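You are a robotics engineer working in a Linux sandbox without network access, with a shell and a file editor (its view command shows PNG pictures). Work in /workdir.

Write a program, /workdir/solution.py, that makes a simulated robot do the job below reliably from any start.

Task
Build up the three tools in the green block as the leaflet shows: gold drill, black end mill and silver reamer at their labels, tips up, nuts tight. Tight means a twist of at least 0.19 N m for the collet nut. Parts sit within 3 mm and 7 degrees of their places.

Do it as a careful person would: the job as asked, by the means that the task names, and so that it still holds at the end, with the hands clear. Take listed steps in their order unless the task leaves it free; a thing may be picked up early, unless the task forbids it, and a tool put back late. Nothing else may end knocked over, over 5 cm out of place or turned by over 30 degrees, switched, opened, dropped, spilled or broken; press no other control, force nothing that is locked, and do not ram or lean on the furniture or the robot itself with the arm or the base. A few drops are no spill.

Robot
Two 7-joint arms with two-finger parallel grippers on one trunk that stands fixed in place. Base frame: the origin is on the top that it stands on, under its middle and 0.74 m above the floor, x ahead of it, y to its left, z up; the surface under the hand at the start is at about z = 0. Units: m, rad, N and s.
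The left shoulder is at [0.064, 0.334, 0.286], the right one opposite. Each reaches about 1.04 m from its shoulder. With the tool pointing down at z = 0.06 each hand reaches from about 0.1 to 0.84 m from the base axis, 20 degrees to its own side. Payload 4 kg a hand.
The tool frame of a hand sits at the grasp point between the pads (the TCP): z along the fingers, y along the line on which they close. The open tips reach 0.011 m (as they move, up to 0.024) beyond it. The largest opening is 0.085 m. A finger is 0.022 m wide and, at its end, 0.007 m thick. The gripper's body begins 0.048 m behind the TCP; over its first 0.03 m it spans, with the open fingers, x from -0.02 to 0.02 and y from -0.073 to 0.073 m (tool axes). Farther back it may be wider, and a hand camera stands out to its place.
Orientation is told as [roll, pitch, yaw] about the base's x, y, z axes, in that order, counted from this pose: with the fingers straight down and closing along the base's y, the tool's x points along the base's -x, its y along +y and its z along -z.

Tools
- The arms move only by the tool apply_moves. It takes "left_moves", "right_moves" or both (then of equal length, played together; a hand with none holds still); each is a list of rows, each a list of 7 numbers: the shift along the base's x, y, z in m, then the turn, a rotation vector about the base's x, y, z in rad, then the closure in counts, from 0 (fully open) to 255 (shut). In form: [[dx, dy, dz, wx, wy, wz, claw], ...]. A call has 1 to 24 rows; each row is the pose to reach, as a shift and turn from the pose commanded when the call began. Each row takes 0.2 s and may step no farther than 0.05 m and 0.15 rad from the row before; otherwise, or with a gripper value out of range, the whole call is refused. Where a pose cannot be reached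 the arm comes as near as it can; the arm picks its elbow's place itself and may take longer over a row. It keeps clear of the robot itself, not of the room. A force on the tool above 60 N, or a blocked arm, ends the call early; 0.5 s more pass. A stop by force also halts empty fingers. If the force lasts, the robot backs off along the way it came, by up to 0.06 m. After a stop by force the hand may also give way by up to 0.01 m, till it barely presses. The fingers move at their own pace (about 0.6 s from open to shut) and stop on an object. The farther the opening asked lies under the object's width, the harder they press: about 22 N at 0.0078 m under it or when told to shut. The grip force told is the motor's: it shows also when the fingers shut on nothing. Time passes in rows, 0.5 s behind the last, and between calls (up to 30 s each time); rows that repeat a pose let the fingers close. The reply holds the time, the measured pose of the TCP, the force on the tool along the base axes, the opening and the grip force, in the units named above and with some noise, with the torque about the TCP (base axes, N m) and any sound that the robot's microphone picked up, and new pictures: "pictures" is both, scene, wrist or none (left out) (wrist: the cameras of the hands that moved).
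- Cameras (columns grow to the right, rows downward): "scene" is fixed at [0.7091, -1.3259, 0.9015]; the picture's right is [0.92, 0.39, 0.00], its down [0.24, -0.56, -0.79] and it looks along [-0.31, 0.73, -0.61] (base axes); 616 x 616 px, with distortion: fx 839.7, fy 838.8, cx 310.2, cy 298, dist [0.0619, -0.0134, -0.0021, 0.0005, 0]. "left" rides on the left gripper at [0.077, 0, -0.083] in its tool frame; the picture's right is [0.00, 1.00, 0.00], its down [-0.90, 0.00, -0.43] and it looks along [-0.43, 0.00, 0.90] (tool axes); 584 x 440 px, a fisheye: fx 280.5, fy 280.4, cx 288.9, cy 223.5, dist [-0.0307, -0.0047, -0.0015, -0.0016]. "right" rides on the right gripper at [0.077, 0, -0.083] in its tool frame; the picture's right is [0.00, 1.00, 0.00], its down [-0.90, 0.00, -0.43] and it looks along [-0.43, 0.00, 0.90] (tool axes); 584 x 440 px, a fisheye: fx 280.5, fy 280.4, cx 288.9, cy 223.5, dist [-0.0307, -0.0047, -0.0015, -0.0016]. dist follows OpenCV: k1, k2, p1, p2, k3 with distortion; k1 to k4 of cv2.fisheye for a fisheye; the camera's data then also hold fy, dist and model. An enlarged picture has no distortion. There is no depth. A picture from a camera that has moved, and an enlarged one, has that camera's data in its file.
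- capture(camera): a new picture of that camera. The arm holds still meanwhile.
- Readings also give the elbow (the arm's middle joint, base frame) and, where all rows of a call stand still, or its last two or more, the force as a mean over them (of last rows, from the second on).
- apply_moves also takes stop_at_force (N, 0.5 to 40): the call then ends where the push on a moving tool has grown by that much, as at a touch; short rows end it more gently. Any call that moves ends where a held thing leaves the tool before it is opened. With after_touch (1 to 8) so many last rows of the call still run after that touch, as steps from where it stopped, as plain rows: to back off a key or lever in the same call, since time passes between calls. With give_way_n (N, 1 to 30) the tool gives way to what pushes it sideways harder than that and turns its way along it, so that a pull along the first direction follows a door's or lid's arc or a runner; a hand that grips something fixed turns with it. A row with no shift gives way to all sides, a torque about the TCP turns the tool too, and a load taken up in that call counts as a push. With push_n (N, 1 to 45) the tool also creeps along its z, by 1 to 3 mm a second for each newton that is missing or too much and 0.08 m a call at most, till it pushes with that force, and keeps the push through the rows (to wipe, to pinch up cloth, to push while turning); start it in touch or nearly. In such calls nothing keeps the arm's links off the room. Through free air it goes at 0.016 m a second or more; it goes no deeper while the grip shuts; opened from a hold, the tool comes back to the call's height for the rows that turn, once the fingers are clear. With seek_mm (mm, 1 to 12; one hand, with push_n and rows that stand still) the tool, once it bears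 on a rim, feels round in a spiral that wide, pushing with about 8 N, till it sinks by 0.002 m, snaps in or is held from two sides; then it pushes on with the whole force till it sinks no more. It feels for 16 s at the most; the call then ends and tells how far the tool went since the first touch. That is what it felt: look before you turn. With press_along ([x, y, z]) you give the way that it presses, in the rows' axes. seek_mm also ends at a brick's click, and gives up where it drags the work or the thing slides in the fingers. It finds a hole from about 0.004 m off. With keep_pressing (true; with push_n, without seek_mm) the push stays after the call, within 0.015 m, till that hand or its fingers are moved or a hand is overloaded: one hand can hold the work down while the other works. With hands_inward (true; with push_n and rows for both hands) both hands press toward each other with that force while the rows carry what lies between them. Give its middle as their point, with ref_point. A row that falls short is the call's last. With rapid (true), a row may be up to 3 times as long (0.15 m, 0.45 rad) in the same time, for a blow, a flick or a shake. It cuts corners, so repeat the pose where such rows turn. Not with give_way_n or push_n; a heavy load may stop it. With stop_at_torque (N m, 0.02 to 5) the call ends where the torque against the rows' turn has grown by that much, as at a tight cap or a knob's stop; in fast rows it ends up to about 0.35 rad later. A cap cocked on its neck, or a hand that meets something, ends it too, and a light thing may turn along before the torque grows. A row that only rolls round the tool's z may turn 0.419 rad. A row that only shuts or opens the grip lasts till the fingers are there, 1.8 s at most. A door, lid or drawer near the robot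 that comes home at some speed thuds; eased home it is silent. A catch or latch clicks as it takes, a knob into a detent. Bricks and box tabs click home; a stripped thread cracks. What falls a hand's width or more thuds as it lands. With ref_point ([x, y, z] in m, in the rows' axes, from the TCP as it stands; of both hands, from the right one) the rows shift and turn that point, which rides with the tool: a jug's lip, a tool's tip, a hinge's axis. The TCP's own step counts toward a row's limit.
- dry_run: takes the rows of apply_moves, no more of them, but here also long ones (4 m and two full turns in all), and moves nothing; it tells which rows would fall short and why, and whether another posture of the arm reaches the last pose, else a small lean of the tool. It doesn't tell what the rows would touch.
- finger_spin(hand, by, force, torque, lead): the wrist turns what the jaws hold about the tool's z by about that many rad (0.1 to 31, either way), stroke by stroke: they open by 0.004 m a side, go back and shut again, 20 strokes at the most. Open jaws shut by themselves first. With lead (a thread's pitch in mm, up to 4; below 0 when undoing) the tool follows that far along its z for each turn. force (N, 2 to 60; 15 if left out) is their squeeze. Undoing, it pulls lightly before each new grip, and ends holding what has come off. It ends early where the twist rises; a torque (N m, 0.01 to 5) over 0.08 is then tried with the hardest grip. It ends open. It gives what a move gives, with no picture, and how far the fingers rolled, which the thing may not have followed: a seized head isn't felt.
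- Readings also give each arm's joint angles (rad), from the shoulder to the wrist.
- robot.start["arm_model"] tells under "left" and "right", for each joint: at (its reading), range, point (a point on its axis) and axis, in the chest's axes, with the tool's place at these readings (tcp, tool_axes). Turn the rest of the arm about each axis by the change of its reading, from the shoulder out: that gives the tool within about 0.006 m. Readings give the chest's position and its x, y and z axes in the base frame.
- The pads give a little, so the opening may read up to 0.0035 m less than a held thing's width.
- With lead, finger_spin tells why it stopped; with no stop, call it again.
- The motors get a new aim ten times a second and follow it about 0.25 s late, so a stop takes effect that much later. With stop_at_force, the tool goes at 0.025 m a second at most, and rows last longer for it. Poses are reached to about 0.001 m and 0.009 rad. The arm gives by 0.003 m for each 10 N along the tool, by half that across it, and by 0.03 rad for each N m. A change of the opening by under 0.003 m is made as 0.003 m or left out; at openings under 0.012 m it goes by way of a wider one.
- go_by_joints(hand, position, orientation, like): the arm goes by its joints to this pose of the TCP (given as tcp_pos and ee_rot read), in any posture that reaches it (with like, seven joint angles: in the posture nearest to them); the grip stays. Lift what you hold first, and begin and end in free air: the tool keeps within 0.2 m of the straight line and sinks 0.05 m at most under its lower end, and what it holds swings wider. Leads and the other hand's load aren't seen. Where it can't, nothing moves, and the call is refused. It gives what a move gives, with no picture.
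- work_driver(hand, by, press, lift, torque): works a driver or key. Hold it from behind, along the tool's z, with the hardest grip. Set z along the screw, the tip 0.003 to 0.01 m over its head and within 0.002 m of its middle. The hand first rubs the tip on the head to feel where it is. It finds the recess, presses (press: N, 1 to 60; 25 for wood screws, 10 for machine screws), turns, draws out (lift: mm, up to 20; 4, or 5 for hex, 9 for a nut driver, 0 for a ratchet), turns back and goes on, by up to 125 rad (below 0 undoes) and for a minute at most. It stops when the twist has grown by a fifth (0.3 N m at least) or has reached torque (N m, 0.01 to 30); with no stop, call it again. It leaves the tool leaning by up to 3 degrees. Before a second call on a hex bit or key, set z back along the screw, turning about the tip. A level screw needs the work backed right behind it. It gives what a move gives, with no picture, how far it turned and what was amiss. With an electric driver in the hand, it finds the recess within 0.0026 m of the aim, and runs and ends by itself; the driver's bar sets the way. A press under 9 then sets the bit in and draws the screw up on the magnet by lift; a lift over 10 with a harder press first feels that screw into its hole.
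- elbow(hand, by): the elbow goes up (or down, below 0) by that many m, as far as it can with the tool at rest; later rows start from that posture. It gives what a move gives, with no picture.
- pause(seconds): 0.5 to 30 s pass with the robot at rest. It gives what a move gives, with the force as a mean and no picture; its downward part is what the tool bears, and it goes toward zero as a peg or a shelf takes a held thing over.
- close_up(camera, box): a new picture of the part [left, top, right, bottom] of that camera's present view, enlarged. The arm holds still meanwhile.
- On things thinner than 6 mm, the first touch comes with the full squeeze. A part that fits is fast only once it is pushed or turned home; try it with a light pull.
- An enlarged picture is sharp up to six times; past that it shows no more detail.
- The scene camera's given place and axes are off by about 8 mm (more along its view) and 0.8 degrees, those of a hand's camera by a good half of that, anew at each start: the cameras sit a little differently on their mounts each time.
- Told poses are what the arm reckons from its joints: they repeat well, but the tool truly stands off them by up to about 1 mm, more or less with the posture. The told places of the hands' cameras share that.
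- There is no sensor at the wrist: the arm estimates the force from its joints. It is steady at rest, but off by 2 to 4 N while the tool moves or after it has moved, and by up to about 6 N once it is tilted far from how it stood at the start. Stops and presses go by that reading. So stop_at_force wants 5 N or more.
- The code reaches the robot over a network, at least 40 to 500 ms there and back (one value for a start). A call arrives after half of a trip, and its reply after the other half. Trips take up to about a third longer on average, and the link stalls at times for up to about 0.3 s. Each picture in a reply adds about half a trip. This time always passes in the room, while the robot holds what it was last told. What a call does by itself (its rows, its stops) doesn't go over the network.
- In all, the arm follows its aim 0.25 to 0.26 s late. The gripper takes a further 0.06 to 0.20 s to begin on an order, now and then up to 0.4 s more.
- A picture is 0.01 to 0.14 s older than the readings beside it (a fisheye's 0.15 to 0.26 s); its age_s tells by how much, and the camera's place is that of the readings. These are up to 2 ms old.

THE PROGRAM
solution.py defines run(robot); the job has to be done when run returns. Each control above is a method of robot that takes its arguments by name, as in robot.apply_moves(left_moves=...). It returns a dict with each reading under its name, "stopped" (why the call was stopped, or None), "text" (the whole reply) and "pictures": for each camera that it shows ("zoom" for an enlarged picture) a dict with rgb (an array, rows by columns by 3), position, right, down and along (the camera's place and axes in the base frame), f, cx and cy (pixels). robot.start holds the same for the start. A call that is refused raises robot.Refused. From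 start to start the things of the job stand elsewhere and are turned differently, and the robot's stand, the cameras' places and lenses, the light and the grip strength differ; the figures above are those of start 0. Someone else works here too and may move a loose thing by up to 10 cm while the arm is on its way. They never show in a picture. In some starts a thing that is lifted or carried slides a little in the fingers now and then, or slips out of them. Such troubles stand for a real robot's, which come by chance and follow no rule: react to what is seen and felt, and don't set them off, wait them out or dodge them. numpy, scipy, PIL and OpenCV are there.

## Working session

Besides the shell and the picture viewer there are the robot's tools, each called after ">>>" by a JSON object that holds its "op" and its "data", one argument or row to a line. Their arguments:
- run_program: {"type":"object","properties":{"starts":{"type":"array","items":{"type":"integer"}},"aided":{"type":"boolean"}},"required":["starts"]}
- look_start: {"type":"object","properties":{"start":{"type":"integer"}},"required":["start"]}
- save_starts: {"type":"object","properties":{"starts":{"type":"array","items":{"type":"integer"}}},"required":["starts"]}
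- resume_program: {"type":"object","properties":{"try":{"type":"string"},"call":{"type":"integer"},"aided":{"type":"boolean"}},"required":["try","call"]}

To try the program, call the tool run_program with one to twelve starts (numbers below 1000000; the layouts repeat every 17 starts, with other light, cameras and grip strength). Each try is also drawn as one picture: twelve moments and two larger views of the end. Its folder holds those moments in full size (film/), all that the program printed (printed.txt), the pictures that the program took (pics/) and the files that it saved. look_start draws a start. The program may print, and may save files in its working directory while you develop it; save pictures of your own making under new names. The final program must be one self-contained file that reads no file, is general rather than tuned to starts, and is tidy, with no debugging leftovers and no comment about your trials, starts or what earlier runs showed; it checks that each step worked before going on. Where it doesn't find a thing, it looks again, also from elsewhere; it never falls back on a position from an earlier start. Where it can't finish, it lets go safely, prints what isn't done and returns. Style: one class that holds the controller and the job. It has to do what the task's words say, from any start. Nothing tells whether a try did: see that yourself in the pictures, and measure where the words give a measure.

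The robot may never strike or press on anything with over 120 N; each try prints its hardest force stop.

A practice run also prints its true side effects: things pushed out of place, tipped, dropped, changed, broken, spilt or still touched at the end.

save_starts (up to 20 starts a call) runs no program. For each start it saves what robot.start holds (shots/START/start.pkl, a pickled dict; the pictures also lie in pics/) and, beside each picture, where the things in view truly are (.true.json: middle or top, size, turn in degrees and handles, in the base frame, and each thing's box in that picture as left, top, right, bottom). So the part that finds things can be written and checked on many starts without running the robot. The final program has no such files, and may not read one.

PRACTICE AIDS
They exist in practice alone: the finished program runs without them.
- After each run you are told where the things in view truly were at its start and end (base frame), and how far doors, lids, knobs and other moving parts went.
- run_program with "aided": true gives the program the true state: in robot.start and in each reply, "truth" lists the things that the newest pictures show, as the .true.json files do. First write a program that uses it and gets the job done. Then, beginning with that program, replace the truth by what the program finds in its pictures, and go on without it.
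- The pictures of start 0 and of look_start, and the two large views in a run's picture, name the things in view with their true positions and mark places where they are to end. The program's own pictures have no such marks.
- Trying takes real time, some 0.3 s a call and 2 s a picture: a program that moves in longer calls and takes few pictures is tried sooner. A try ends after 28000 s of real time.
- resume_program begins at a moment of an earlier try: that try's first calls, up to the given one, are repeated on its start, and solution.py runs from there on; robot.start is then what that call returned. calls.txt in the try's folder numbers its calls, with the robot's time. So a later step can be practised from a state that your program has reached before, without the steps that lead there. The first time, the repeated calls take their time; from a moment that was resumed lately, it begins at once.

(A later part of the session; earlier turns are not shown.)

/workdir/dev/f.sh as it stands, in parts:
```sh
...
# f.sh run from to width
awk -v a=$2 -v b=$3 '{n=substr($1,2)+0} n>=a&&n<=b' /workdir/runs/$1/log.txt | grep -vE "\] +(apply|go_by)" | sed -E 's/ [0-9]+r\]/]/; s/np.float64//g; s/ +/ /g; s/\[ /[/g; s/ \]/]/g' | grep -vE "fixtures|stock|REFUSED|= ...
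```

>>> {"op": "run_program", "data": {
  "starts": [134,141,138,146,147,148,149,150,151,152],
  "aided": false
}}

```text
start 134: the program ran to its end; ended at 1123 s after 600 calls; force stops 0; side effects: none; picture: runs/040_start134/film.png
truly, at the start (base frame, m): collet chuck middle [0.292, -0.4, 0.049], turned -12.0 degrees; collet middle [0.488, -0.474, 0.018], turned 37.0 degrees; twist drill middle [0.532, -0.574, 0.044], turned -46.0 degrees; collet chuck middle [0.315, -0.11, 0.049], turned 168.0 degrees; collet middle [0.491, -0.4, 0.018], turned 28.0 degrees; end mill middle [0.584, -0.524, 0.041], turned -46.0 degrees; collet chuck middle [0.206, -0.351, 0.049], turned 44.0 degrees; collet middle [0.245, -0.499, 0.018], turned 90.0 degrees; reamer middle [0.481, -0.624, 0.046], turned -46.0 degrees; collet nut middle [0.521, -0.666, 0.035], turned -46.0 degrees; collet nut middle [0.573, -0.616, 0.035], turned -46.0 degrees; collet nut middle [0.625, -0.566, 0.035], turned -46.0 degrees; leaflet middle [0.578, -0.123, 0.133], turned -40.0 degrees; collet stand middle [0.532, -0.574, 0.012], turned -46.0 degrees
truly, at the end (base frame, m): collet chuck middle [0.332, -0.304, 0.063], turned -46.0 degrees; collet middle [0.4, -0.371, 0.106], turned 64.0 degrees; twist drill middle [0.265, -0.237, 0.126], turned 8.0 degrees; collet chuck middle [0.265, -0.237, 0.063], turned -45.0 degrees; collet middle [0.332, -0.304, 0.106], turned 56.0 degrees; end mill middle [0.332, -0.304, 0.123], turned -19.0 degrees; collet chuck middle [0.4, -0.371, 0.063], turned -46.0 degrees; collet middle [0.265, -0.237, 0.106], turned 165.0 degrees; reamer middle [0.4, -0.371, 0.128], turned 116.0 degrees; collet nut middle [0.4, -0.371,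 0.113], turned 11.0 degrees; collet nut middle [0.332, -0.304, 0.113], turned -9.0 degrees; collet nut middle [0.265, -0.237, 0.113], turned -1.0 degrees; leaflet middle [0.578, -0.123, 0.133], turned -40.0 degrees; collet stand middle [0.533, -0.574, 0.012], turned -46.0 degrees; blue holder stand middle [0.106, -0.134, 0.028], turned -45.0 degrees
[598 1121s] The three tools are built and their nuts are tight.
[600 1123s] real 1813 pics 100 MB 221

start 141: the program ran to its end; ended at 2384 s after 1124 calls; force stops 0; side effects: none; picture: runs/040_start141/film.png
truly, at the start (base frame, m): collet chuck middle [0.195, -0.097, 0.049], turned 126.0 degrees; collet middle [0.41, -0.232, 0.018], turned 123.0 degrees; twist drill middle [0.534, -0.463, 0.044], turned -62.0 degrees; collet chuck middle [0.252, -0.426, 0.049], turned -8.0 degrees; collet middle [0.32, -0.157, 0.011], turned 175.0 degrees; end mill middle [0.597, -0.43, 0.041], turned -62.0 degrees; collet chuck middle [0.374, -0.178, 0.049], turned -47.0 degrees; collet middle [0.335, -0.384, 0.026], turned -20.0 degrees; reamer middle [0.47, -0.497, 0.046], turned -62.0 degrees; collet nut middle [0.497, -0.548, 0.035], turned -62.0 degrees; collet nut middle [0.561, -0.514, 0.035], turned -62.0 degrees; collet nut middle [0.624, -0.481, 0.035], turned -62.0 degrees; leaflet middle [0.439, 0.003, 0.133], turned -47.0 degrees; collet stand middle [0.534, -0.463, 0.012], turned -62.0 degrees
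truly, at the end (base frame, m): collet chuck middle [0.297, -0.269, 0.063], turned -46.0 degrees; collet middle [0.297, -0.269, 0.106], turned 157.0 degrees; twist drill middle [0.23, -0.202, 0.126], turned -6.0 degrees; collet chuck middle [0.23, -0.202, 0.063], turned 134.0 degrees; collet middle [0.364, -0.336, 0.105], turned 97.0 degrees; end mill middle [0.297, -0.269, 0.123], turned 18.0 degrees; collet chuck middle [0.364, -0.336, 0.063], turned 134.0 degrees; collet middle [0.23, -0.202, 0.106], turned 29.0 degrees; reamer middle [0.364, -0.336, 0.128], turned -22.0 degrees; collet nut middle [0.364, -0.336, 0.113], turned -68.0 degrees; collet nut middle [0.297, -0.269, 0.113], turned -47.0 degrees; collet nut middle [0.23, -0.202, 0.113], turned -4.0 degrees; leaflet middle [0.472, 0.05, 0.133], turned -37.0 degrees; collet stand middle [0.534, -0.463, 0.012], turned -62.0 degrees; blue holder stand middle [0.071, -0.099, 0.028], turned -45.0 degrees
[1122 2381s] The three tools are built and their nuts are tight.
[1124 2384s] real 3308 pics 176 MB 264

start 138: the program ran to its end; ended at 1045 s after 564 calls; force stops 0; side effects: none; picture: runs/040_start138/film.png
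truly, at the start (base frame, m): collet chuck middle [0.125, -0.266, 0.049], turned 144.0 degrees; collet middle [0.378, -0.224, 0.018], turned -83.0 degrees; twist drill middle [0.588, -0.529, 0.044], turned -25.0 degrees; collet chuck middle [0.236, -0.396, 0.049], turned -126.0 degrees; collet middle [0.499, -0.706, 0.018], turned -64.0 degrees; end mill middle [0.618, -0.464, 0.041], turned -25.0 degrees; collet chuck middle [0.251, -0.12, 0.049], turned -44.0 degrees; collet middle [0.367, -0.579, 0.018], turned 126.0 degrees; reamer middle [0.558, -0.594, 0.046], turned -25.0 degrees; collet nut middle [0.61, -0.619, 0.035], turned -25.0 degrees; collet nut middle [0.64, -0.553, 0.035], turned -25.0 degrees; collet nut middle [0.671, -0.488, 0.035], turned -25.0 degrees; leaflet middle [0.569, -0.112, 0.133], turned -38.0 degrees; collet stand middle [0.588, -0.529, 0.012], turned -25.0 degrees
truly, at the end (base frame, m): collet chuck middle [0.4, -0.371, 0.063], turned -46.0 degrees; collet middle [0.4, -0.371, 0.106], turned -96.0 degrees; twist drill middle [0.265, -0.237, 0.126], turned 15.0 degrees; collet chuck middle [0.265, -0.237, 0.063], turned 135.0 degrees; collet middle [0.332, -0.304, 0.106], turned -12.0 degrees; end mill middle [0.332, -0.304, 0.123], turned -3.0 degrees; collet chuck middle [0.332, -0.304, 0.063], turned 134.0 degrees; collet middle [0.265, -0.237, 0.106], turned -166.0 degrees; reamer middle [0.4, -0.371, 0.128], turned 12.0 degrees; collet nut middle [0.332, -0.304, 0.113], turned 4.0 degrees; collet nut middle [0.265, -0.237, 0.113], turned 19.0 degrees; collet nut middle [0.4, -0.371, 0.113], turned -23.0 degrees; leaflet middle [0.569, -0.112, 0.133], turned -38.0 degrees; collet stand middle [0.588, -0.529, 0.012],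 turned -25.0 degrees; blue holder stand middle [0.106, -0.134, 0.028], turned -45.0 degrees
[562 1042s] The three tools are built and their nuts are tight.
[564 1045s] real 1712 pics 84 MB 222

start 146: the program ran to its end; ended at 1172 s after 612 calls; force stops 0; side effects: none; picture: runs/040_start146/film.png
truly, at the start (base frame, m): collet chuck middle [0.154, -0.308, 0.049], turned 34.0 degrees; collet middle [0.274, -0.355, 0.018], turned -62.0 degrees; twist drill middle [0.494, -0.468, 0.044], turned -72.0 degrees; collet chuck middle [0.111, -0.181, 0.022], turned -5.0 degrees; collet middle [0.402, -0.204, 0.018], turned -26.0 degrees; end mill middle [0.563, -0.445, 0.041], turned -72.0 degrees; collet chuck middle [0.326, -0.123, 0.049], turned -19.0 degrees; collet middle [0.442, -0.677, 0.018], turned 174.0 degrees; reamer middle [0.426, -0.491, 0.046], turned -72.0 degrees; collet nut middle [0.444, -0.546, 0.035], turned -72.0 degrees; collet nut middle [0.513, -0.523, 0.035], turned -72.0 degrees; collet nut middle [0.581, -0.5, 0.035], turned -72.0 degrees; leaflet middle [0.566, -0.093, 0.133], turned -53.0 degrees; collet stand middle [0.494, -0.468, 0.012], turned -72.0 degrees
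truly, at the end (base frame, m): collet chuck middle [0.23, -0.202, 0.063], turned -46.0 degrees; collet middle [0.364, -0.336, 0.105], turned -56.0 degrees; twist drill middle [0.23, -0.202, 0.126], turned -11.0 degrees; collet chuck middle [0.364, -0.336, 0.063], turned -46.0 degrees; collet middle [0.23, -0.202, 0.106], turned -4.0 degrees; end mill middle [0.297, -0.269, 0.123], turned -43.0 degrees; collet chuck middle [0.297, -0.269, 0.063], turned 134.0 degrees; collet middle [0.297, -0.269, 0.105], turned -130.0 degrees; reamer middle [0.364, -0.336, 0.128], turned -26.0 degrees; collet nut middle [0.297, -0.269, 0.113], turned -80.0 degrees; collet nut middle [0.23, -0.202, 0.113], turned -7.0 degrees; collet nut middle [0.364, -0.336, 0.113], turned -112.0 degrees; leaflet middle [0.566, -0.093, 0.133], turned -53.0 degrees; collet stand middle [0.494, -0.468, 0.012], turned -72.0 degrees; blue holder stand middle [0.071, -0.099, 0.028], turned -45.0 degrees
[610 1170s] The three tools are built and their nuts are tight.
[612 1172s] real 1941 pics 98 MB 235

start 147: the program ran to its end; ended at 1061 s after 542 calls; force stops 0; side effects: none; picture: runs/040_start147/film.png
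truly, at the start (base frame, m): collet chuck middle [0.401, -0.244, 0.049], turned -117.0 degrees; collet middle [0.377, -0.475, 0.018], turned -115.0 degrees; twist drill middle [0.586, -0.495, 0.044], turned -51.0 degrees; collet chuck middle [0.282, -0.108, 0.049], turned -75.0 degrees; collet middle [0.521, -0.344, 0.018], turned -88.0 degrees; end mill middle [0.642, -0.45, 0.041], turned -51.0 degrees; collet chuck middle [0.184, -0.364, 0.049], turned -69.0 degrees; collet middle [0.266, -0.344, 0.018], turned 11.0 degrees; reamer middle [0.53, -0.541, 0.046], turned -51.0 degrees; collet nut middle [0.567, -0.586, 0.035], turned -51.0 degrees; collet nut middle [0.623, -0.54, 0.035], turned -51.0 degrees; collet nut middle [0.678, -0.495, 0.035], turned -51.0 degrees; leaflet middle [0.538, -0.05, 0.133], turned -45.0 degrees; collet stand middle [0.586, -0.495, 0.012], turned -51.0 degrees; blue holder stand middle [0.106, -0.134, 0.028], turned -45.0 degrees
truly, at the end (base frame, m): collet chuck middle [0.332, -0.304, 0.063], turned 134.0 degrees; collet middle [0.265, -0.237, 0.105], turned -69.0 degrees; twist drill middle [0.265, -0.237, 0.126], turned -8.0 degrees; collet chuck middle [0.265, -0.237, 0.063], turned 135.0 degrees; collet middle [0.333, -0.305, 0.106], turned -84.0 degrees; end mill middle [0.333, -0.305, 0.123], turned -34.0 degrees; collet chuck middle [0.4, -0.372, 0.063], turned 135.0 degrees; collet middle [0.4, -0.372, 0.106], turned 17.0 degrees; reamer middle [0.4, -0.372, 0.128], turned -10.0 degrees; collet nut middle [0.4, -0.372, 0.113], turned -35.0 degrees; collet nut middle [0.332, -0.304, 0.113], turned -72.0 degrees; collet nut middle [0.265, -0.237, 0.113], turned -63.0 degrees; leaflet middle [0.538, -0.05, 0.133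], turned -45.0 degrees; collet stand middle [0.586, -0.495, 0.012], turned -51.0 degrees; blue holder stand middle [0.106, -0.134, 0.028], turned -45.0 degrees
[540 1058s] The three tools are built and their nuts are tight.
[542 1061s] real 1724 pics 75 MB 206

start 148: the program ran to its end; ended at 1453 s after 686 calls; force stops 0; side effects: none; picture: runs/040_start148/film.png
truly, at the start (base frame, m): collet chuck middle [0.165, -0.366, 0.049], turned 63.0 degrees; collet middle [0.419, -0.216, 0.018], turned -133.0 degrees; twist drill middle [0.491, -0.502, 0.044], turned -12.0 degrees; collet chuck middle [0.145, -0.275, 0.049], turned 44.0 degrees; collet middle [0.21, -0.433, 0.018], turned -91.0 degrees; end mill middle [0.507, -0.432, 0.041], turned -12.0 degrees; collet chuck middle [0.319, -0.189, 0.049], turned -165.0 degrees; collet middle [0.283, -0.535, 0.018], turned 150.0 degrees; reamer middle [0.476, -0.573, 0.046], turned -12.0 degrees; collet nut middle [0.533, -0.585, 0.035], turned -12.0 degrees; collet nut middle [0.548, -0.515, 0.035], turned -12.0 degrees; collet nut middle [0.563, -0.444, 0.035], turned -12.0 degrees; leaflet middle [0.441, -0.025, 0.133], turned -47.0 degrees; collet stand middle [0.491, -0.502, 0.012], turned -12.0 degrees
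truly, at the end (base frame, m): collet chuck middle [0.364, -0.336, 0.063], turned -46.0 degrees; collet middle [0.23, -0.202, 0.106], turned -101.0 degrees; twist drill middle [0.23, -0.202, 0.126], turned 43.0 degrees; collet chuck middle [0.23, -0.202, 0.063], turned -46.0 degrees; collet middle [0.364, -0.336, 0.106], turned -49.0 degrees; end mill middle [0.297, -0.269, 0.123], turned 13.0 degrees; collet chuck middle [0.297, -0.269, 0.063], turned 134.0 degrees; collet middle [0.297, -0.269, 0.106], turned -158.0 degrees; reamer middle [0.364, -0.336, 0.128], turned 17.0 degrees; collet nut middle [0.364, -0.336, 0.113], turned 14.0 degrees; collet nut middle [0.297, -0.269, 0.113], turned 23.0 degrees; collet nut middle [0.23, -0.202, 0.113], turned 10.0 degrees; leaflet middle [0.441, -0.025, 0.133], turned -47.0 degrees; collet stand middle [0.491, -0.502, 0.012], turned -12.0 degrees; blue holder stand middle [0.071, -0.099, 0.028], turned -45.0 degrees
[684 1450s] The three tools are built and their nuts are tight.
[686 1453s] real 2140 pics 140 MB 242

start 149: the program ran to its end; ended at 1095 s after 521 calls; force stops 0; side effects: none; picture: runs/040_start149/film.png
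truly, at the start (base frame, m): collet chuck middle [0.282, -0.467, 0.049], turned -10.0 degrees; collet middle [0.504, -0.357, 0.018], turned -108.0 degrees; twist drill middle [0.471, -0.515, 0.044], turned -41.0 degrees; collet chuck middle [0.367, -0.216, 0.049], turned -106.0 degrees; collet middle [0.619, -0.553, 0.018], turned -34.0 degrees; end mill middle [0.518, -0.461, 0.041], turned -41.0 degrees; collet chuck middle [0.095, -0.24, 0.049], turned 164.0 degrees; collet middle [0.526, -0.313, 0.018], turned -141.0 degrees; reamer middle [0.424, -0.57, 0.046], turned -41.0 degrees; collet nut middle [0.468, -0.608, 0.035], turned -41.0 degrees; collet nut middle [0.515, -0.553, 0.035], turned -41.0 degrees; collet nut middle [0.562, -0.499, 0.035], turned -41.0 degrees; collet stand middle [0.471, -0.515, 0.012], turned -41.0 degrees; leaflet middle [0.577, -0.112, 0.133], turned -54.0 degrees
truly, at the end (base frame, m): collet chuck middle [0.23, -0.202, 0.063], turned -45.0 degrees; collet middle [0.364, -0.336, 0.106], turned -86.0 degrees; twist drill middle [0.23, -0.202, 0.126], turned 25.0 degrees; collet chuck middle [0.297, -0.269, 0.063], turned 134.0 degrees; collet middle [0.23, -0.202, 0.106], turned 25.0 degrees; end mill middle [0.297, -0.269, 0.123], turned -2.0 degrees; collet chuck middle [0.364, -0.336, 0.063], turned -46.0 degrees; collet middle [0.297, -0.269, 0.106], turned -124.0 degrees; reamer middle [0.364, -0.336, 0.128], turned 11.0 degrees; collet nut middle [0.23, -0.202, 0.113], turned 28.0 degrees; collet nut middle [0.364, -0.336, 0.113], turned -21.0 degrees; collet nut middle [0.297, -0.269, 0.113], turned -6.0 degrees; leaflet middle [0.577, -0.112, 0.133], turned -54.0 degrees; collet stand middle [0.471, -0.515,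 0.012], turned -41.0 degrees; blue holder stand middle [0.071, -0.099, 0.028], turned -45.0 degrees
[519 1092s] The three tools are built and their nuts are tight.
[521 1095s] real 1810 pics 74 MB 221

start 150: the program ran to its end; ended at 1362 s after 573 calls; force stops 0; side effects: none; picture: runs/040_start150/film.png
truly, at the start (base frame, m): collet chuck middle [0.178, -0.153, 0.049], turned -79.0 degrees; collet middle [0.423, -0.256, 0.018], turned 111.0 degrees; twist drill middle [0.429, -0.469, 0.044], turned -44.0 degrees; collet chuck middle [0.246, -0.06, 0.049], turned -137.0 degrees; collet middle [0.239, -0.479, 0.018], turned -128.0 degrees; end mill middle [0.479, -0.418, 0.041], turned -44.0 degrees; collet chuck middle [0.386, -0.183, 0.049], turned 71.0 degrees; collet middle [0.287, -0.424, 0.018], turned -88.0 degrees; reamer middle [0.378, -0.521, 0.046], turned -44.0 degrees; collet nut middle [0.42, -0.561, 0.035], turned -44.0 degrees; collet nut middle [0.47, -0.509, 0.035], turned -44.0 degrees; collet nut middle [0.52, -0.458, 0.035], turned -44.0 degrees; leaflet middle [0.468, -0.029, 0.133], turned -44.0 degrees; collet stand middle [0.429, -0.469, 0.012], turned -44.0 degrees
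truly, at the end (base frame, m): collet chuck middle [0.364, -0.336, 0.063], turned 134.0 degrees; collet middle [0.297, -0.269, 0.106], turned 123.0 degrees; twist drill middle [0.23, -0.201, 0.126], turned 14.0 degrees; collet chuck middle [0.297, -0.269, 0.063], turned 134.0 degrees; collet middle [0.364, -0.336, 0.106], turned -77.0 degrees; end mill middle [0.297, -0.269, 0.123], turned -24.0 degrees; collet chuck middle [0.23, -0.201, 0.063], turned -46.0 degrees; collet middle [0.23, -0.201, 0.106], turned -27.0 degrees; reamer middle [0.364, -0.336, 0.128], turned -3.0 degrees; collet nut middle [0.297, -0.269, 0.113], turned -3.0 degrees; collet nut middle [0.23, -0.201, 0.113], turned 18.0 degrees; collet nut middle [0.364, -0.336, 0.113], turned -29.0 degrees; leaflet middle [0.468, -0.029, 0.133], turned -44.0 degrees; collet stand middle [0.429, -0.469, 0.012], turned -44.0 degrees; blue holder stand middle [0.071, -0.099, 0.028], turned -45.0 degrees
[571 1358s] The three tools are built and their nuts are tight.
[573 1362s] real 2060 pics 97 MB 234

start 151: the program ran to its end; ended at 1149 s after 641 calls; force stops 0; side effects: none; picture: runs/040_start151/film.png
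truly, at the start (base frame, m): collet chuck middle [0.292, -0.4, 0.049], turned -12.0 degrees; collet middle [0.488, -0.475, 0.018], turned 37.0 degrees; twist drill middle [0.532, -0.574, 0.044], turned -46.0 degrees; collet chuck middle [0.315, -0.11, 0.049], turned 168.0 degrees; collet middle [0.491, -0.4, 0.018], turned 28.0 degrees; end mill middle [0.584, -0.524, 0.041], turned -46.0 degrees; collet chuck middle [0.206, -0.351, 0.049], turned 43.0 degrees; collet middle [0.245, -0.499, 0.018], turned 90.0 degrees; reamer middle [0.48, -0.624, 0.046], turned -46.0 degrees; collet nut middle [0.521, -0.666, 0.035], turned -46.0 degrees; collet nut middle [0.573, -0.616, 0.035], turned -46.0 degrees; collet nut middle [0.624, -0.566, 0.035], turned -46.0 degrees; leaflet middle [0.578, -0.123, 0.133], turned -40.0 degrees; collet stand middle [0.532, -0.574, 0.012], turned -46.0 degrees
truly, at the end (base frame, m): collet chuck middle [0.265, -0.237, 0.063], turned -45.0 degrees; collet middle [0.399, -0.371, 0.106], turned 52.0 degrees; twist drill middle [0.265, -0.237, 0.126], turned 10.0 degrees; collet chuck middle [0.332, -0.304, 0.063], turned 134.0 degrees; collet middle [0.332, -0.304, 0.106], turned 58.0 degrees; end mill middle [0.332, -0.304, 0.123], turned -16.0 degrees; collet chuck middle [0.399, -0.371, 0.063], turned -46.0 degrees; collet middle [0.265, -0.237, 0.106], turned 147.0 degrees; reamer middle [0.399, -0.371, 0.128], turned 46.0 degrees; collet nut middle [0.399, -0.371, 0.113], turned -24.0 degrees; collet nut middle [0.332, -0.304, 0.113], turned -23.0 degrees; collet nut middle [0.265, -0.237, 0.113], turned 96.0 degrees; leaflet middle [0.578, -0.123, 0.133], turned -40.0 degrees; collet stand middle [0.532, -0.574, 0.012],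 turned -46.0 degrees; blue holder stand middle [0.106, -0.134, 0.028], turned -45.0 degrees
[639 1146s] The three tools are built and their nuts are tight.
[641 1149s] real 1858 pics 91 MB 224

start 152: the program ran to its end; ended at 1296 s after 607 calls; force stops 0; side effects: none; picture: runs/040_start152/film.png
truly, at the start (base frame, m): collet chuck middle [0.192, 0.436, 0.049], turned -140.0 degrees; collet middle [0.207, 0.528, 0.018], turned 164.0 degrees; twist drill middle [0.137, 0.133, 0.044], turned -141.0 degrees; collet chuck middle [0.271, 0.573, 0.049], turned -11.0 degrees; collet middle [0.342, 0.283, 0.018], turned 113.0 degrees; end mill middle [0.182, 0.077, 0.041], turned -141.0 degrees; collet chuck middle [0.411, 0.5, 0.049], turned 76.0 degrees; collet middle [0.316, 0.232, 0.011], turned 91.0 degrees; reamer middle [0.092, 0.189, 0.046], turned -141.0 degrees; collet nut middle [0.046, 0.153, 0.035], turned -141.0 degrees; collet nut middle [0.091, 0.097, 0.035], turned -141.0 degrees; collet nut middle [0.136, 0.04, 0.035], turned -141.0 degrees; leaflet middle [0.483, 0.088, 0.133], turned -140.0 degrees; blue holder stand middle [0.466, 0.566, 0.028], turned -135.0 degrees; collet stand middle [0.137, 0.133, 0.012], turned -141.0 degrees
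truly, at the end (base frame, m): collet chuck middle [0.23, 0.273, 0.063], turned 44.0 degrees; collet middle [0.364, 0.407, 0.106], turned 135.0 degrees; twist drill middle [0.364, 0.407, 0.126], turned -174.0 degrees; collet chuck middle [0.364, 0.407, 0.063], turned -136.0 degrees; collet middle [0.297, 0.34, 0.106], turned 133.0 degrees; end mill middle [0.297, 0.34, 0.123], turned -73.0 degrees; collet chuck middle [0.297, 0.339, 0.063], turned 44.0 degrees; collet middle [0.23, 0.272, 0.106], turned 63.0 degrees; reamer middle [0.23, 0.272, 0.128], turned -81.0 degrees; collet nut middle [0.23, 0.273, 0.113], turned -88.0 degrees; collet nut middle [0.364, 0.407, 0.113], turned -62.0 degrees; collet nut middle [0.297, 0.339, 0.113], turned -71.0 degrees; leaflet middle [0.483, 0.088, 0.133], turned -140.0 degrees; collet stand middle [0.137, 0.133, 0.012], turned -141.0 degrees; blue holder stand middle [0.466, 0.566, 0.028], turned -135.0 degrees
[605 1292s] The three tools are built and their nuts are tight.
[607 1295s] real 2041 pics 92 MB 229
```

```bash
cd /workdir; for d in runs/040_*; do echo "$d: $(grep -h 'PRINT Once' $d/log.txt | sed 's/.*Once more: the //' | tr '\n' '|')"; done; grep -E "PRINT|fixtures|sight |=====|lowered|twist" runs/040_start141/log.txt | cut -c1-250 | sed 's/np.float64//g'
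```

```text
runs/040_start134: nut has slipped out of the fingers.|arm met something on its way.|nut has slipped out of the fingers.|nut does not show in its place.|
runs/040_start138: nut is no longer where it was.|
runs/040_start141: chuck has slipped out of the fingers.|chuck does not sit right.|chuck does not sit right.|nut is not tight yet.|nut is not tight yet.|nut is not tight yet.|nut does not sit right.|nut does not sit right.|nut does not sit right.|nut does not sit right.|
runs/040_start146: chuck has slipped out of the fingers.|
runs/040_start147: chuck does not sit right.|
runs/040_start148: chuck has slipped out of the fingers.|chuck has slipped out of the fingers.|fingers did not get hold of the collet.|
runs/040_start149: 
runs/040_start150: fingers did not get hold of the collet.|
runs/040_start151: fingers did not get hold of the nut.|nut is not tight yet.|
runs/040_start152: fingers did not get hold of the nut.|
[1 0s 3r] ===== 1 take_stock []
[24 40s 87r] fixtures [ 0.2956 -0.2693  5.5007] [-0.0002  0.0014 -0.0117 -0.0021  0.0065 -0.0107] (array([ 0.5317, -0.4643,  8.3387]), array([ 0.0703, -0.0999,  8.6439]), array([ 0.3673, -0.06  ,  5.4614]))
[152 347s 562r] fixtures [ 0.2954 -0.269   5.5013] [-0.0021  0.002  -0.0112 -0.004   0.0013 -0.0108] (array([ 0.5336, -0.4653,  8.3313]), array([ 0.071 , -0.1007,  8.6396]), array([ 0.368 , -0.0614,  5.467 ]))
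[209 496s 762r] ===== 197 install [(0.0, 'chuck')]
[221 517s 784r] PRINT Once more: the chuck has slipped out of the fingers.
[222 519s 786r] ===== 210 take_stock []
[239 554s 825r] fixtures [ 0.2954 -0.269   5.5013] [-0.0021  0.002  -0.0112 -0.004   0.0013 -0.0108] (array([ 0.5332, -0.4632,  8.3393]), array([ 0.0707, -0.1003,  5.4979]), array([ 0.4142, -0.0254,  5.6381]))
[269 609s 898r] ===== 257 install [(0.0, 'chuck')]
[281 638s 933r] lowered [ 0.2966 -0.2697  0.021 ] True
[298 670s 976r] sight chuck mid [ 0.2959 -0.2695  0.0666] tilt 1.4 score 0.61 foot 0.0176 axis off [0. 0. 0.] views [(0.37), (0.59)]
[298 670s 976r] ===== 286 install [(-0.095, 'chuck')]
[311 701s 1020r] lowered [ 0.2277 -0.2026  0.0212] True
[336 761s 1107r] sight chuck mid [ 0.2283 -0.2036  0.0725] tilt 1.2 score 0.66 foot 0.0235 axis off [0. 0. 0.] views [(0.4), (0.44)]
[336 761s 1107r] PRINT Once more: the chuck does not sit right.
[338 764s 1109r] ===== 326 install [(-0.095, 'chuck')]
[353 794s 1148r] sight chuck mid [ 0.2291 -0.2021  0.0689] tilt 0.8 score 0.63 foot 0.0199 axis off [0. 0. 0.] views [(0.39), (0.43)]
[353 794s 1148r] PRINT Once more: the chuck does not sit right.
[355 797s 1150r] ===== 343 install [(-0.095, 'chuck')]
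[372 829s 1196r] sight chuck mid [ 0.2287 -0.2022  0.066 ] tilt 1.2 score 0.61 foot 0.017 axis off [0. 0. 0.] views [(0.37), (0.59)]
[372 829s 1196r] ===== 360 install [(0.095, 'chuck')]
[385 886s 1277r] lowered [ 0.3473 -0.4753  0.0014] False
[387 892s 1283r] ===== 375 install [(0.095, 'chuck')]
[400 920s 1328r] lowered [ 0.3622 -0.3353  0.0209] True
[424 980s 1416r] sight chuck mid [ 0.3624 -0.3358  0.0644] tilt 2.5 score 0.64 foot 0.0154 axis off [0. 0. 0.] views [(0.39), (0.59)]
[424 980s 1416r] ===== 412 install [(0.0, 'collet')]
[437 1008s 1453r] lowered [ 0.2964 -0.2697  0.0928] False
[443 1018s 1466r] sight collet mid [ 0.295  -0.2719  0.1092] tilt 0.3 score 0.45 foot 0.0917 axis off [-0.5 -1.8  0. ] views [(0.45), (0.61)]
[443 1018s 1466r] ===== 431 install [(-0.095, 'collet')]
[456 1050s 1507r] lowered [ 0.23   -0.2037  0.0929] False
[461 1058s 1520r] sight collet mid [ 0.2296 -0.2024  0.1091] tilt 0.8 score 0.65 foot 0.0916 axis off [ 3.7 -0.5  0. ] views [(0.45), (0.6)]
[461 1058s 1520r] ===== 449 install [(0.095, 'collet')]
[472 1122s 1622r] lowered [ 0.3875 -0.5471  0.012 ] True
[474 1126s 1627r] ===== 462 install [(0.095, 'collet')]
[488 1162s 1679r] lowered [ 0.3627 -0.3362  0.0944] False
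[494 1171s 1692r] sight collet mid [ 0.3625 -0.334   0.1056] tilt 0.8 score 0.60 foot 0.0881 axis off [-0.4 -0.2  0. ] views [(0.04), (0.61)]
[494 1171s 1692r] ===== 482 install [(0.0, 'mill')]
[506 1195s 1722r] lowered [ 0.2946 -0.2725  0.1234] True
[509 1200s 1729r] lowered [ 0.293  -0.2717  0.1234] True
[512 1206s 1736r] lowered [ 0.2938 -0.2734  0.1235] True
[515 1211s 1743r] lowered [ 0.2941 -0.2706  0.1236] True
[518 1216s 1750r] lowered [ 0.2929 -0.2723  0.1231] True
[521 1221s 1757r] lowered [ 0.2962 -0.2728  0.1234] True
[524 1226s 1764r] lowered [ 0.2924 -0.2704  0.1235] True
[527 1232s 1770r] lowered [ 0.2928 -0.2736  0.1234] True
[530 1237s 1777r] lowered [ 0.2963 -0.2698  0.1217] True
[533 1242s 1783r] lowered [ 0.2906 -0.2714  0.1236] True
[536 1248s 1790r] lowered [ 0.2946 -0.274   0.1234] True
[539 1256s 1801r] lowered [ 0.2957 -0.269   0.0883] True
[544 1266s 1811r] sight mill mid [ 0.2936 -0.2705  0.1224] tilt 2.3 score 0.47 foot 0.0875 axis off [-1.7 -3.   0. ] views [(0.4), (0.58)]
[547 1272s 1816r] sight mill mid [ 0.2956 -0.2703  0.1244] tilt 2.2 score 0.64 foot 0.0895 axis off [-1.7 -3.   0. ] views [(0.58), (0.58)]
[547 1272s 1816r] ===== 535 install [(-0.095, 'drill')]
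[558 1297s 1842r] lowered [ 0.2298 -0.2029  0.0881] True
[563 1306s 1853r] sight drill mid [ 0.2299 -0.2024  0.1281] tilt 0.8 score 0.73 foot 0.0901 axis off [ 1.7 -2.1  0. ] views [(0.4), (0.6)]
[563 1306s 1853r] ===== 551 install [(0.095, 'reamer')]
[575 1329s 1876r] lowered [ 0.3635 -0.3336  0.1231] True
[578 1334s 1883r] lowered [ 0.3618 -0.3336  0.123 ] True
[581 1343s 1898r] lowered [ 0.364  -0.3359  0.0881] True
[586 1350s 1907r] sight reamer mid [ 0.3628 -0.3345  0.1244] tilt 0.6 score 0.62 foot 0.0844 axis off [-0.1  2.   0. ] views [(0.4), (0.58)]
[586 1350s 1907r] ===== 574 install [(0.0, 'nut')]
[600 1380s 1939r] lowered [ 0.298  -0.2696  0.1085] True
[606 1389s 1949r] sight nut mid [ 0.2969 -0.27    0.1201] tilt 2.3 score 0.52 foot 0.1091 axis off [ 1.2 -1.6  0. ] views [(0.42), (0.61)]
[606 1389s 1950r] ===== 594 tighten [(0.0, None)]
[662 1508s 2108r] twist -0.028
[672 1519s 2129r] twist 0.496
[677 1530s 2141r] sight nut mid [ 0.2971 -0.2688  0.1178] tilt 2.4 score 0.64 foot 0.1068 axis off [ 2.6 -1.   0. ] views [(0.48), (0.59)]
[677 1530s 2141r] PRINT Once more: the nut is not tight yet.
[678 1532s 2142r] ===== 666 tighten [(0.0, None)]
[726 1629s 2275r] twist 0.031
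[736 1640s 2292r] twist 0.469
[741 1651s 2308r] sight nut mid [ 0.2967 -0.269   0.1176] tilt 1.7 score 0.62 foot 0.1066 axis off [ 2.6 -1.   0. ] views [(0.49), (0.59)]
[741 1651s 2308r] PRINT Once more: the nut is not tight yet.
[742 1653s 2309r] ===== 730 tighten [(0.0, None)]
[790 1748s 2459r] twist 0.014
[800 1758s 2474r] twist 0.468
[805 1770s 2485r] sight nut mid [ 0.2966 -0.2688  0.118 ] tilt 0.8 score 0.61 foot 0.107 axis off [ 2.6 -1.   0. ] views [(0.48), (0.59)]
[805 1770s 2485r] PRINT Once more: the nut is not tight yet.
[806 1772s 2486r] ===== 794 tighten [(0.0, None)]
[854 1870s 2594r] twist 0.022
[864 1881s 2610r] twist 0.451
[869 1892s 2621r] sight nut mid [ 0.2964 -0.2691  0.1175] tilt 0.8 score 0.61 foot 0.1065 axis off [ 2.6 -1.   0. ] views [(0.49), (0.59)]
[869 1892s 2621r] ===== 857 install [(-0.095, 'nut')]
[881 1920s 2648r] lowered [ 0.2299 -0.2033  0.1115] True
[886 1929s 2657r] sight nut mid [ 0.2297 -0.2027  0.1234] tilt 0.5 score 0.64 foot 0.1124 axis off [ 2.1 -1.   0. ] views [(0.41), (0.62)]
[886 1929s 2657r] PRINT Once more: the nut does not sit right.
[887 1931s 2658r] ===== 875 install [(-0.095, 'nut')]
[899 1952s 2682r] lowered [ 0.2306 -0.2025  0.1124] True
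[905 1962s 2694r] sight nut mid [ 0.2292 -0.2035  0.1222] tilt 1.9 score 0.59 foot 0.1112 axis off [ 2.1 -1.   0. ] views [(0.41), (0.61)]
[905 1962s 2694r] ===== 893 tighten [(-0.095, None)]
[961 2080s 2874r] twist 0.054
[971 2091s 2894r] twist 0.444
[976 2104s 2910r] sight nut mid [ 0.2295 -0.2025  0.1171] tilt 2.9 score 0.49 foot 0.1062 axis off [ 3.  -0.8  0. ] views [(0.46), (0.6)]
[976 2104s 2910r] ===== 964 install [(0.095, 'nut')]
[991 2132s 2957r] lowered [ 0.3637 -0.3359  0.1124] True
[996 2143s 2970r] sight nut mid [ 0.3636 -0.3361  0.1234] tilt 1.5 score 0.56 foot 0.1124 axis off [ 0.7 -0.2  0. ] views [(0.4), (0.61)]
[996 2143s 2970r] PRINT Once more: the nut does not sit right.
[997 2145s 2971r] ===== 985 install [(0.095, 'nut')]
[1009 2166s 2998r] lowered [ 0.3628 -0.3355  0.1127] True
[1014 2175s 3008r] sight nut mid [ 0.363  -0.3361  0.1235] tilt 1.6 score 0.61 foot 0.1125 axis off [ 0.7 -0.2  0. ] views [(0.41), (0.62)]
[1014 2175s 3008r] PRINT Once more: the nut does not sit right.
[1015 2177s 3009r] ===== 1003 install [(0.095, 'nut')]
[1028 2199s 3037r] lowered [ 0.3631 -0.3363  0.1126] True
[1033 2209s 3049r] sight nut mid [ 0.3629 -0.3361  0.1236] tilt 0.5 score 0.53 foot 0.1126 axis off [ 0.7 -0.2  0. ] views [(0.4), (0.61)]
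[1033 2209s 3049r] PRINT Once more: the nut does not sit right.
[1034 2211s 3050r] ===== 1022 install [(0.095, 'nut')]
[1046 2233s 3078r] lowered [ 0.3636 -0.3359  0.1126] True
[1052 2241s 3090r] sight nut mid [ 0.3639 -0.337   0.1195] tilt 1.1 score 0.54 foot 0.1085 axis off [ 0.7 -0.2  0. ] views [(0.41), (0.6)]
[1052 2241s 3090r] ===== 1040 tighten [(0.095, None)]
[1107 2360s 3275r] twist -0.014
[1117 2371s 3294r] twist 0.473
[1122 2381s 3305r] sight nut mid [ 0.3636 -0.3361  0.1169] tilt 1.9 score 0.55 foot 0.1059 axis off [ 1.6 -1.2  0. ] views [(0.46), (0.59)]
[1122 2381s 3305r] PRINT The three tools are built and their nuts are tight.
[1124 2384s 3308r] PRINT real 3308 pics 176 MB 264
```

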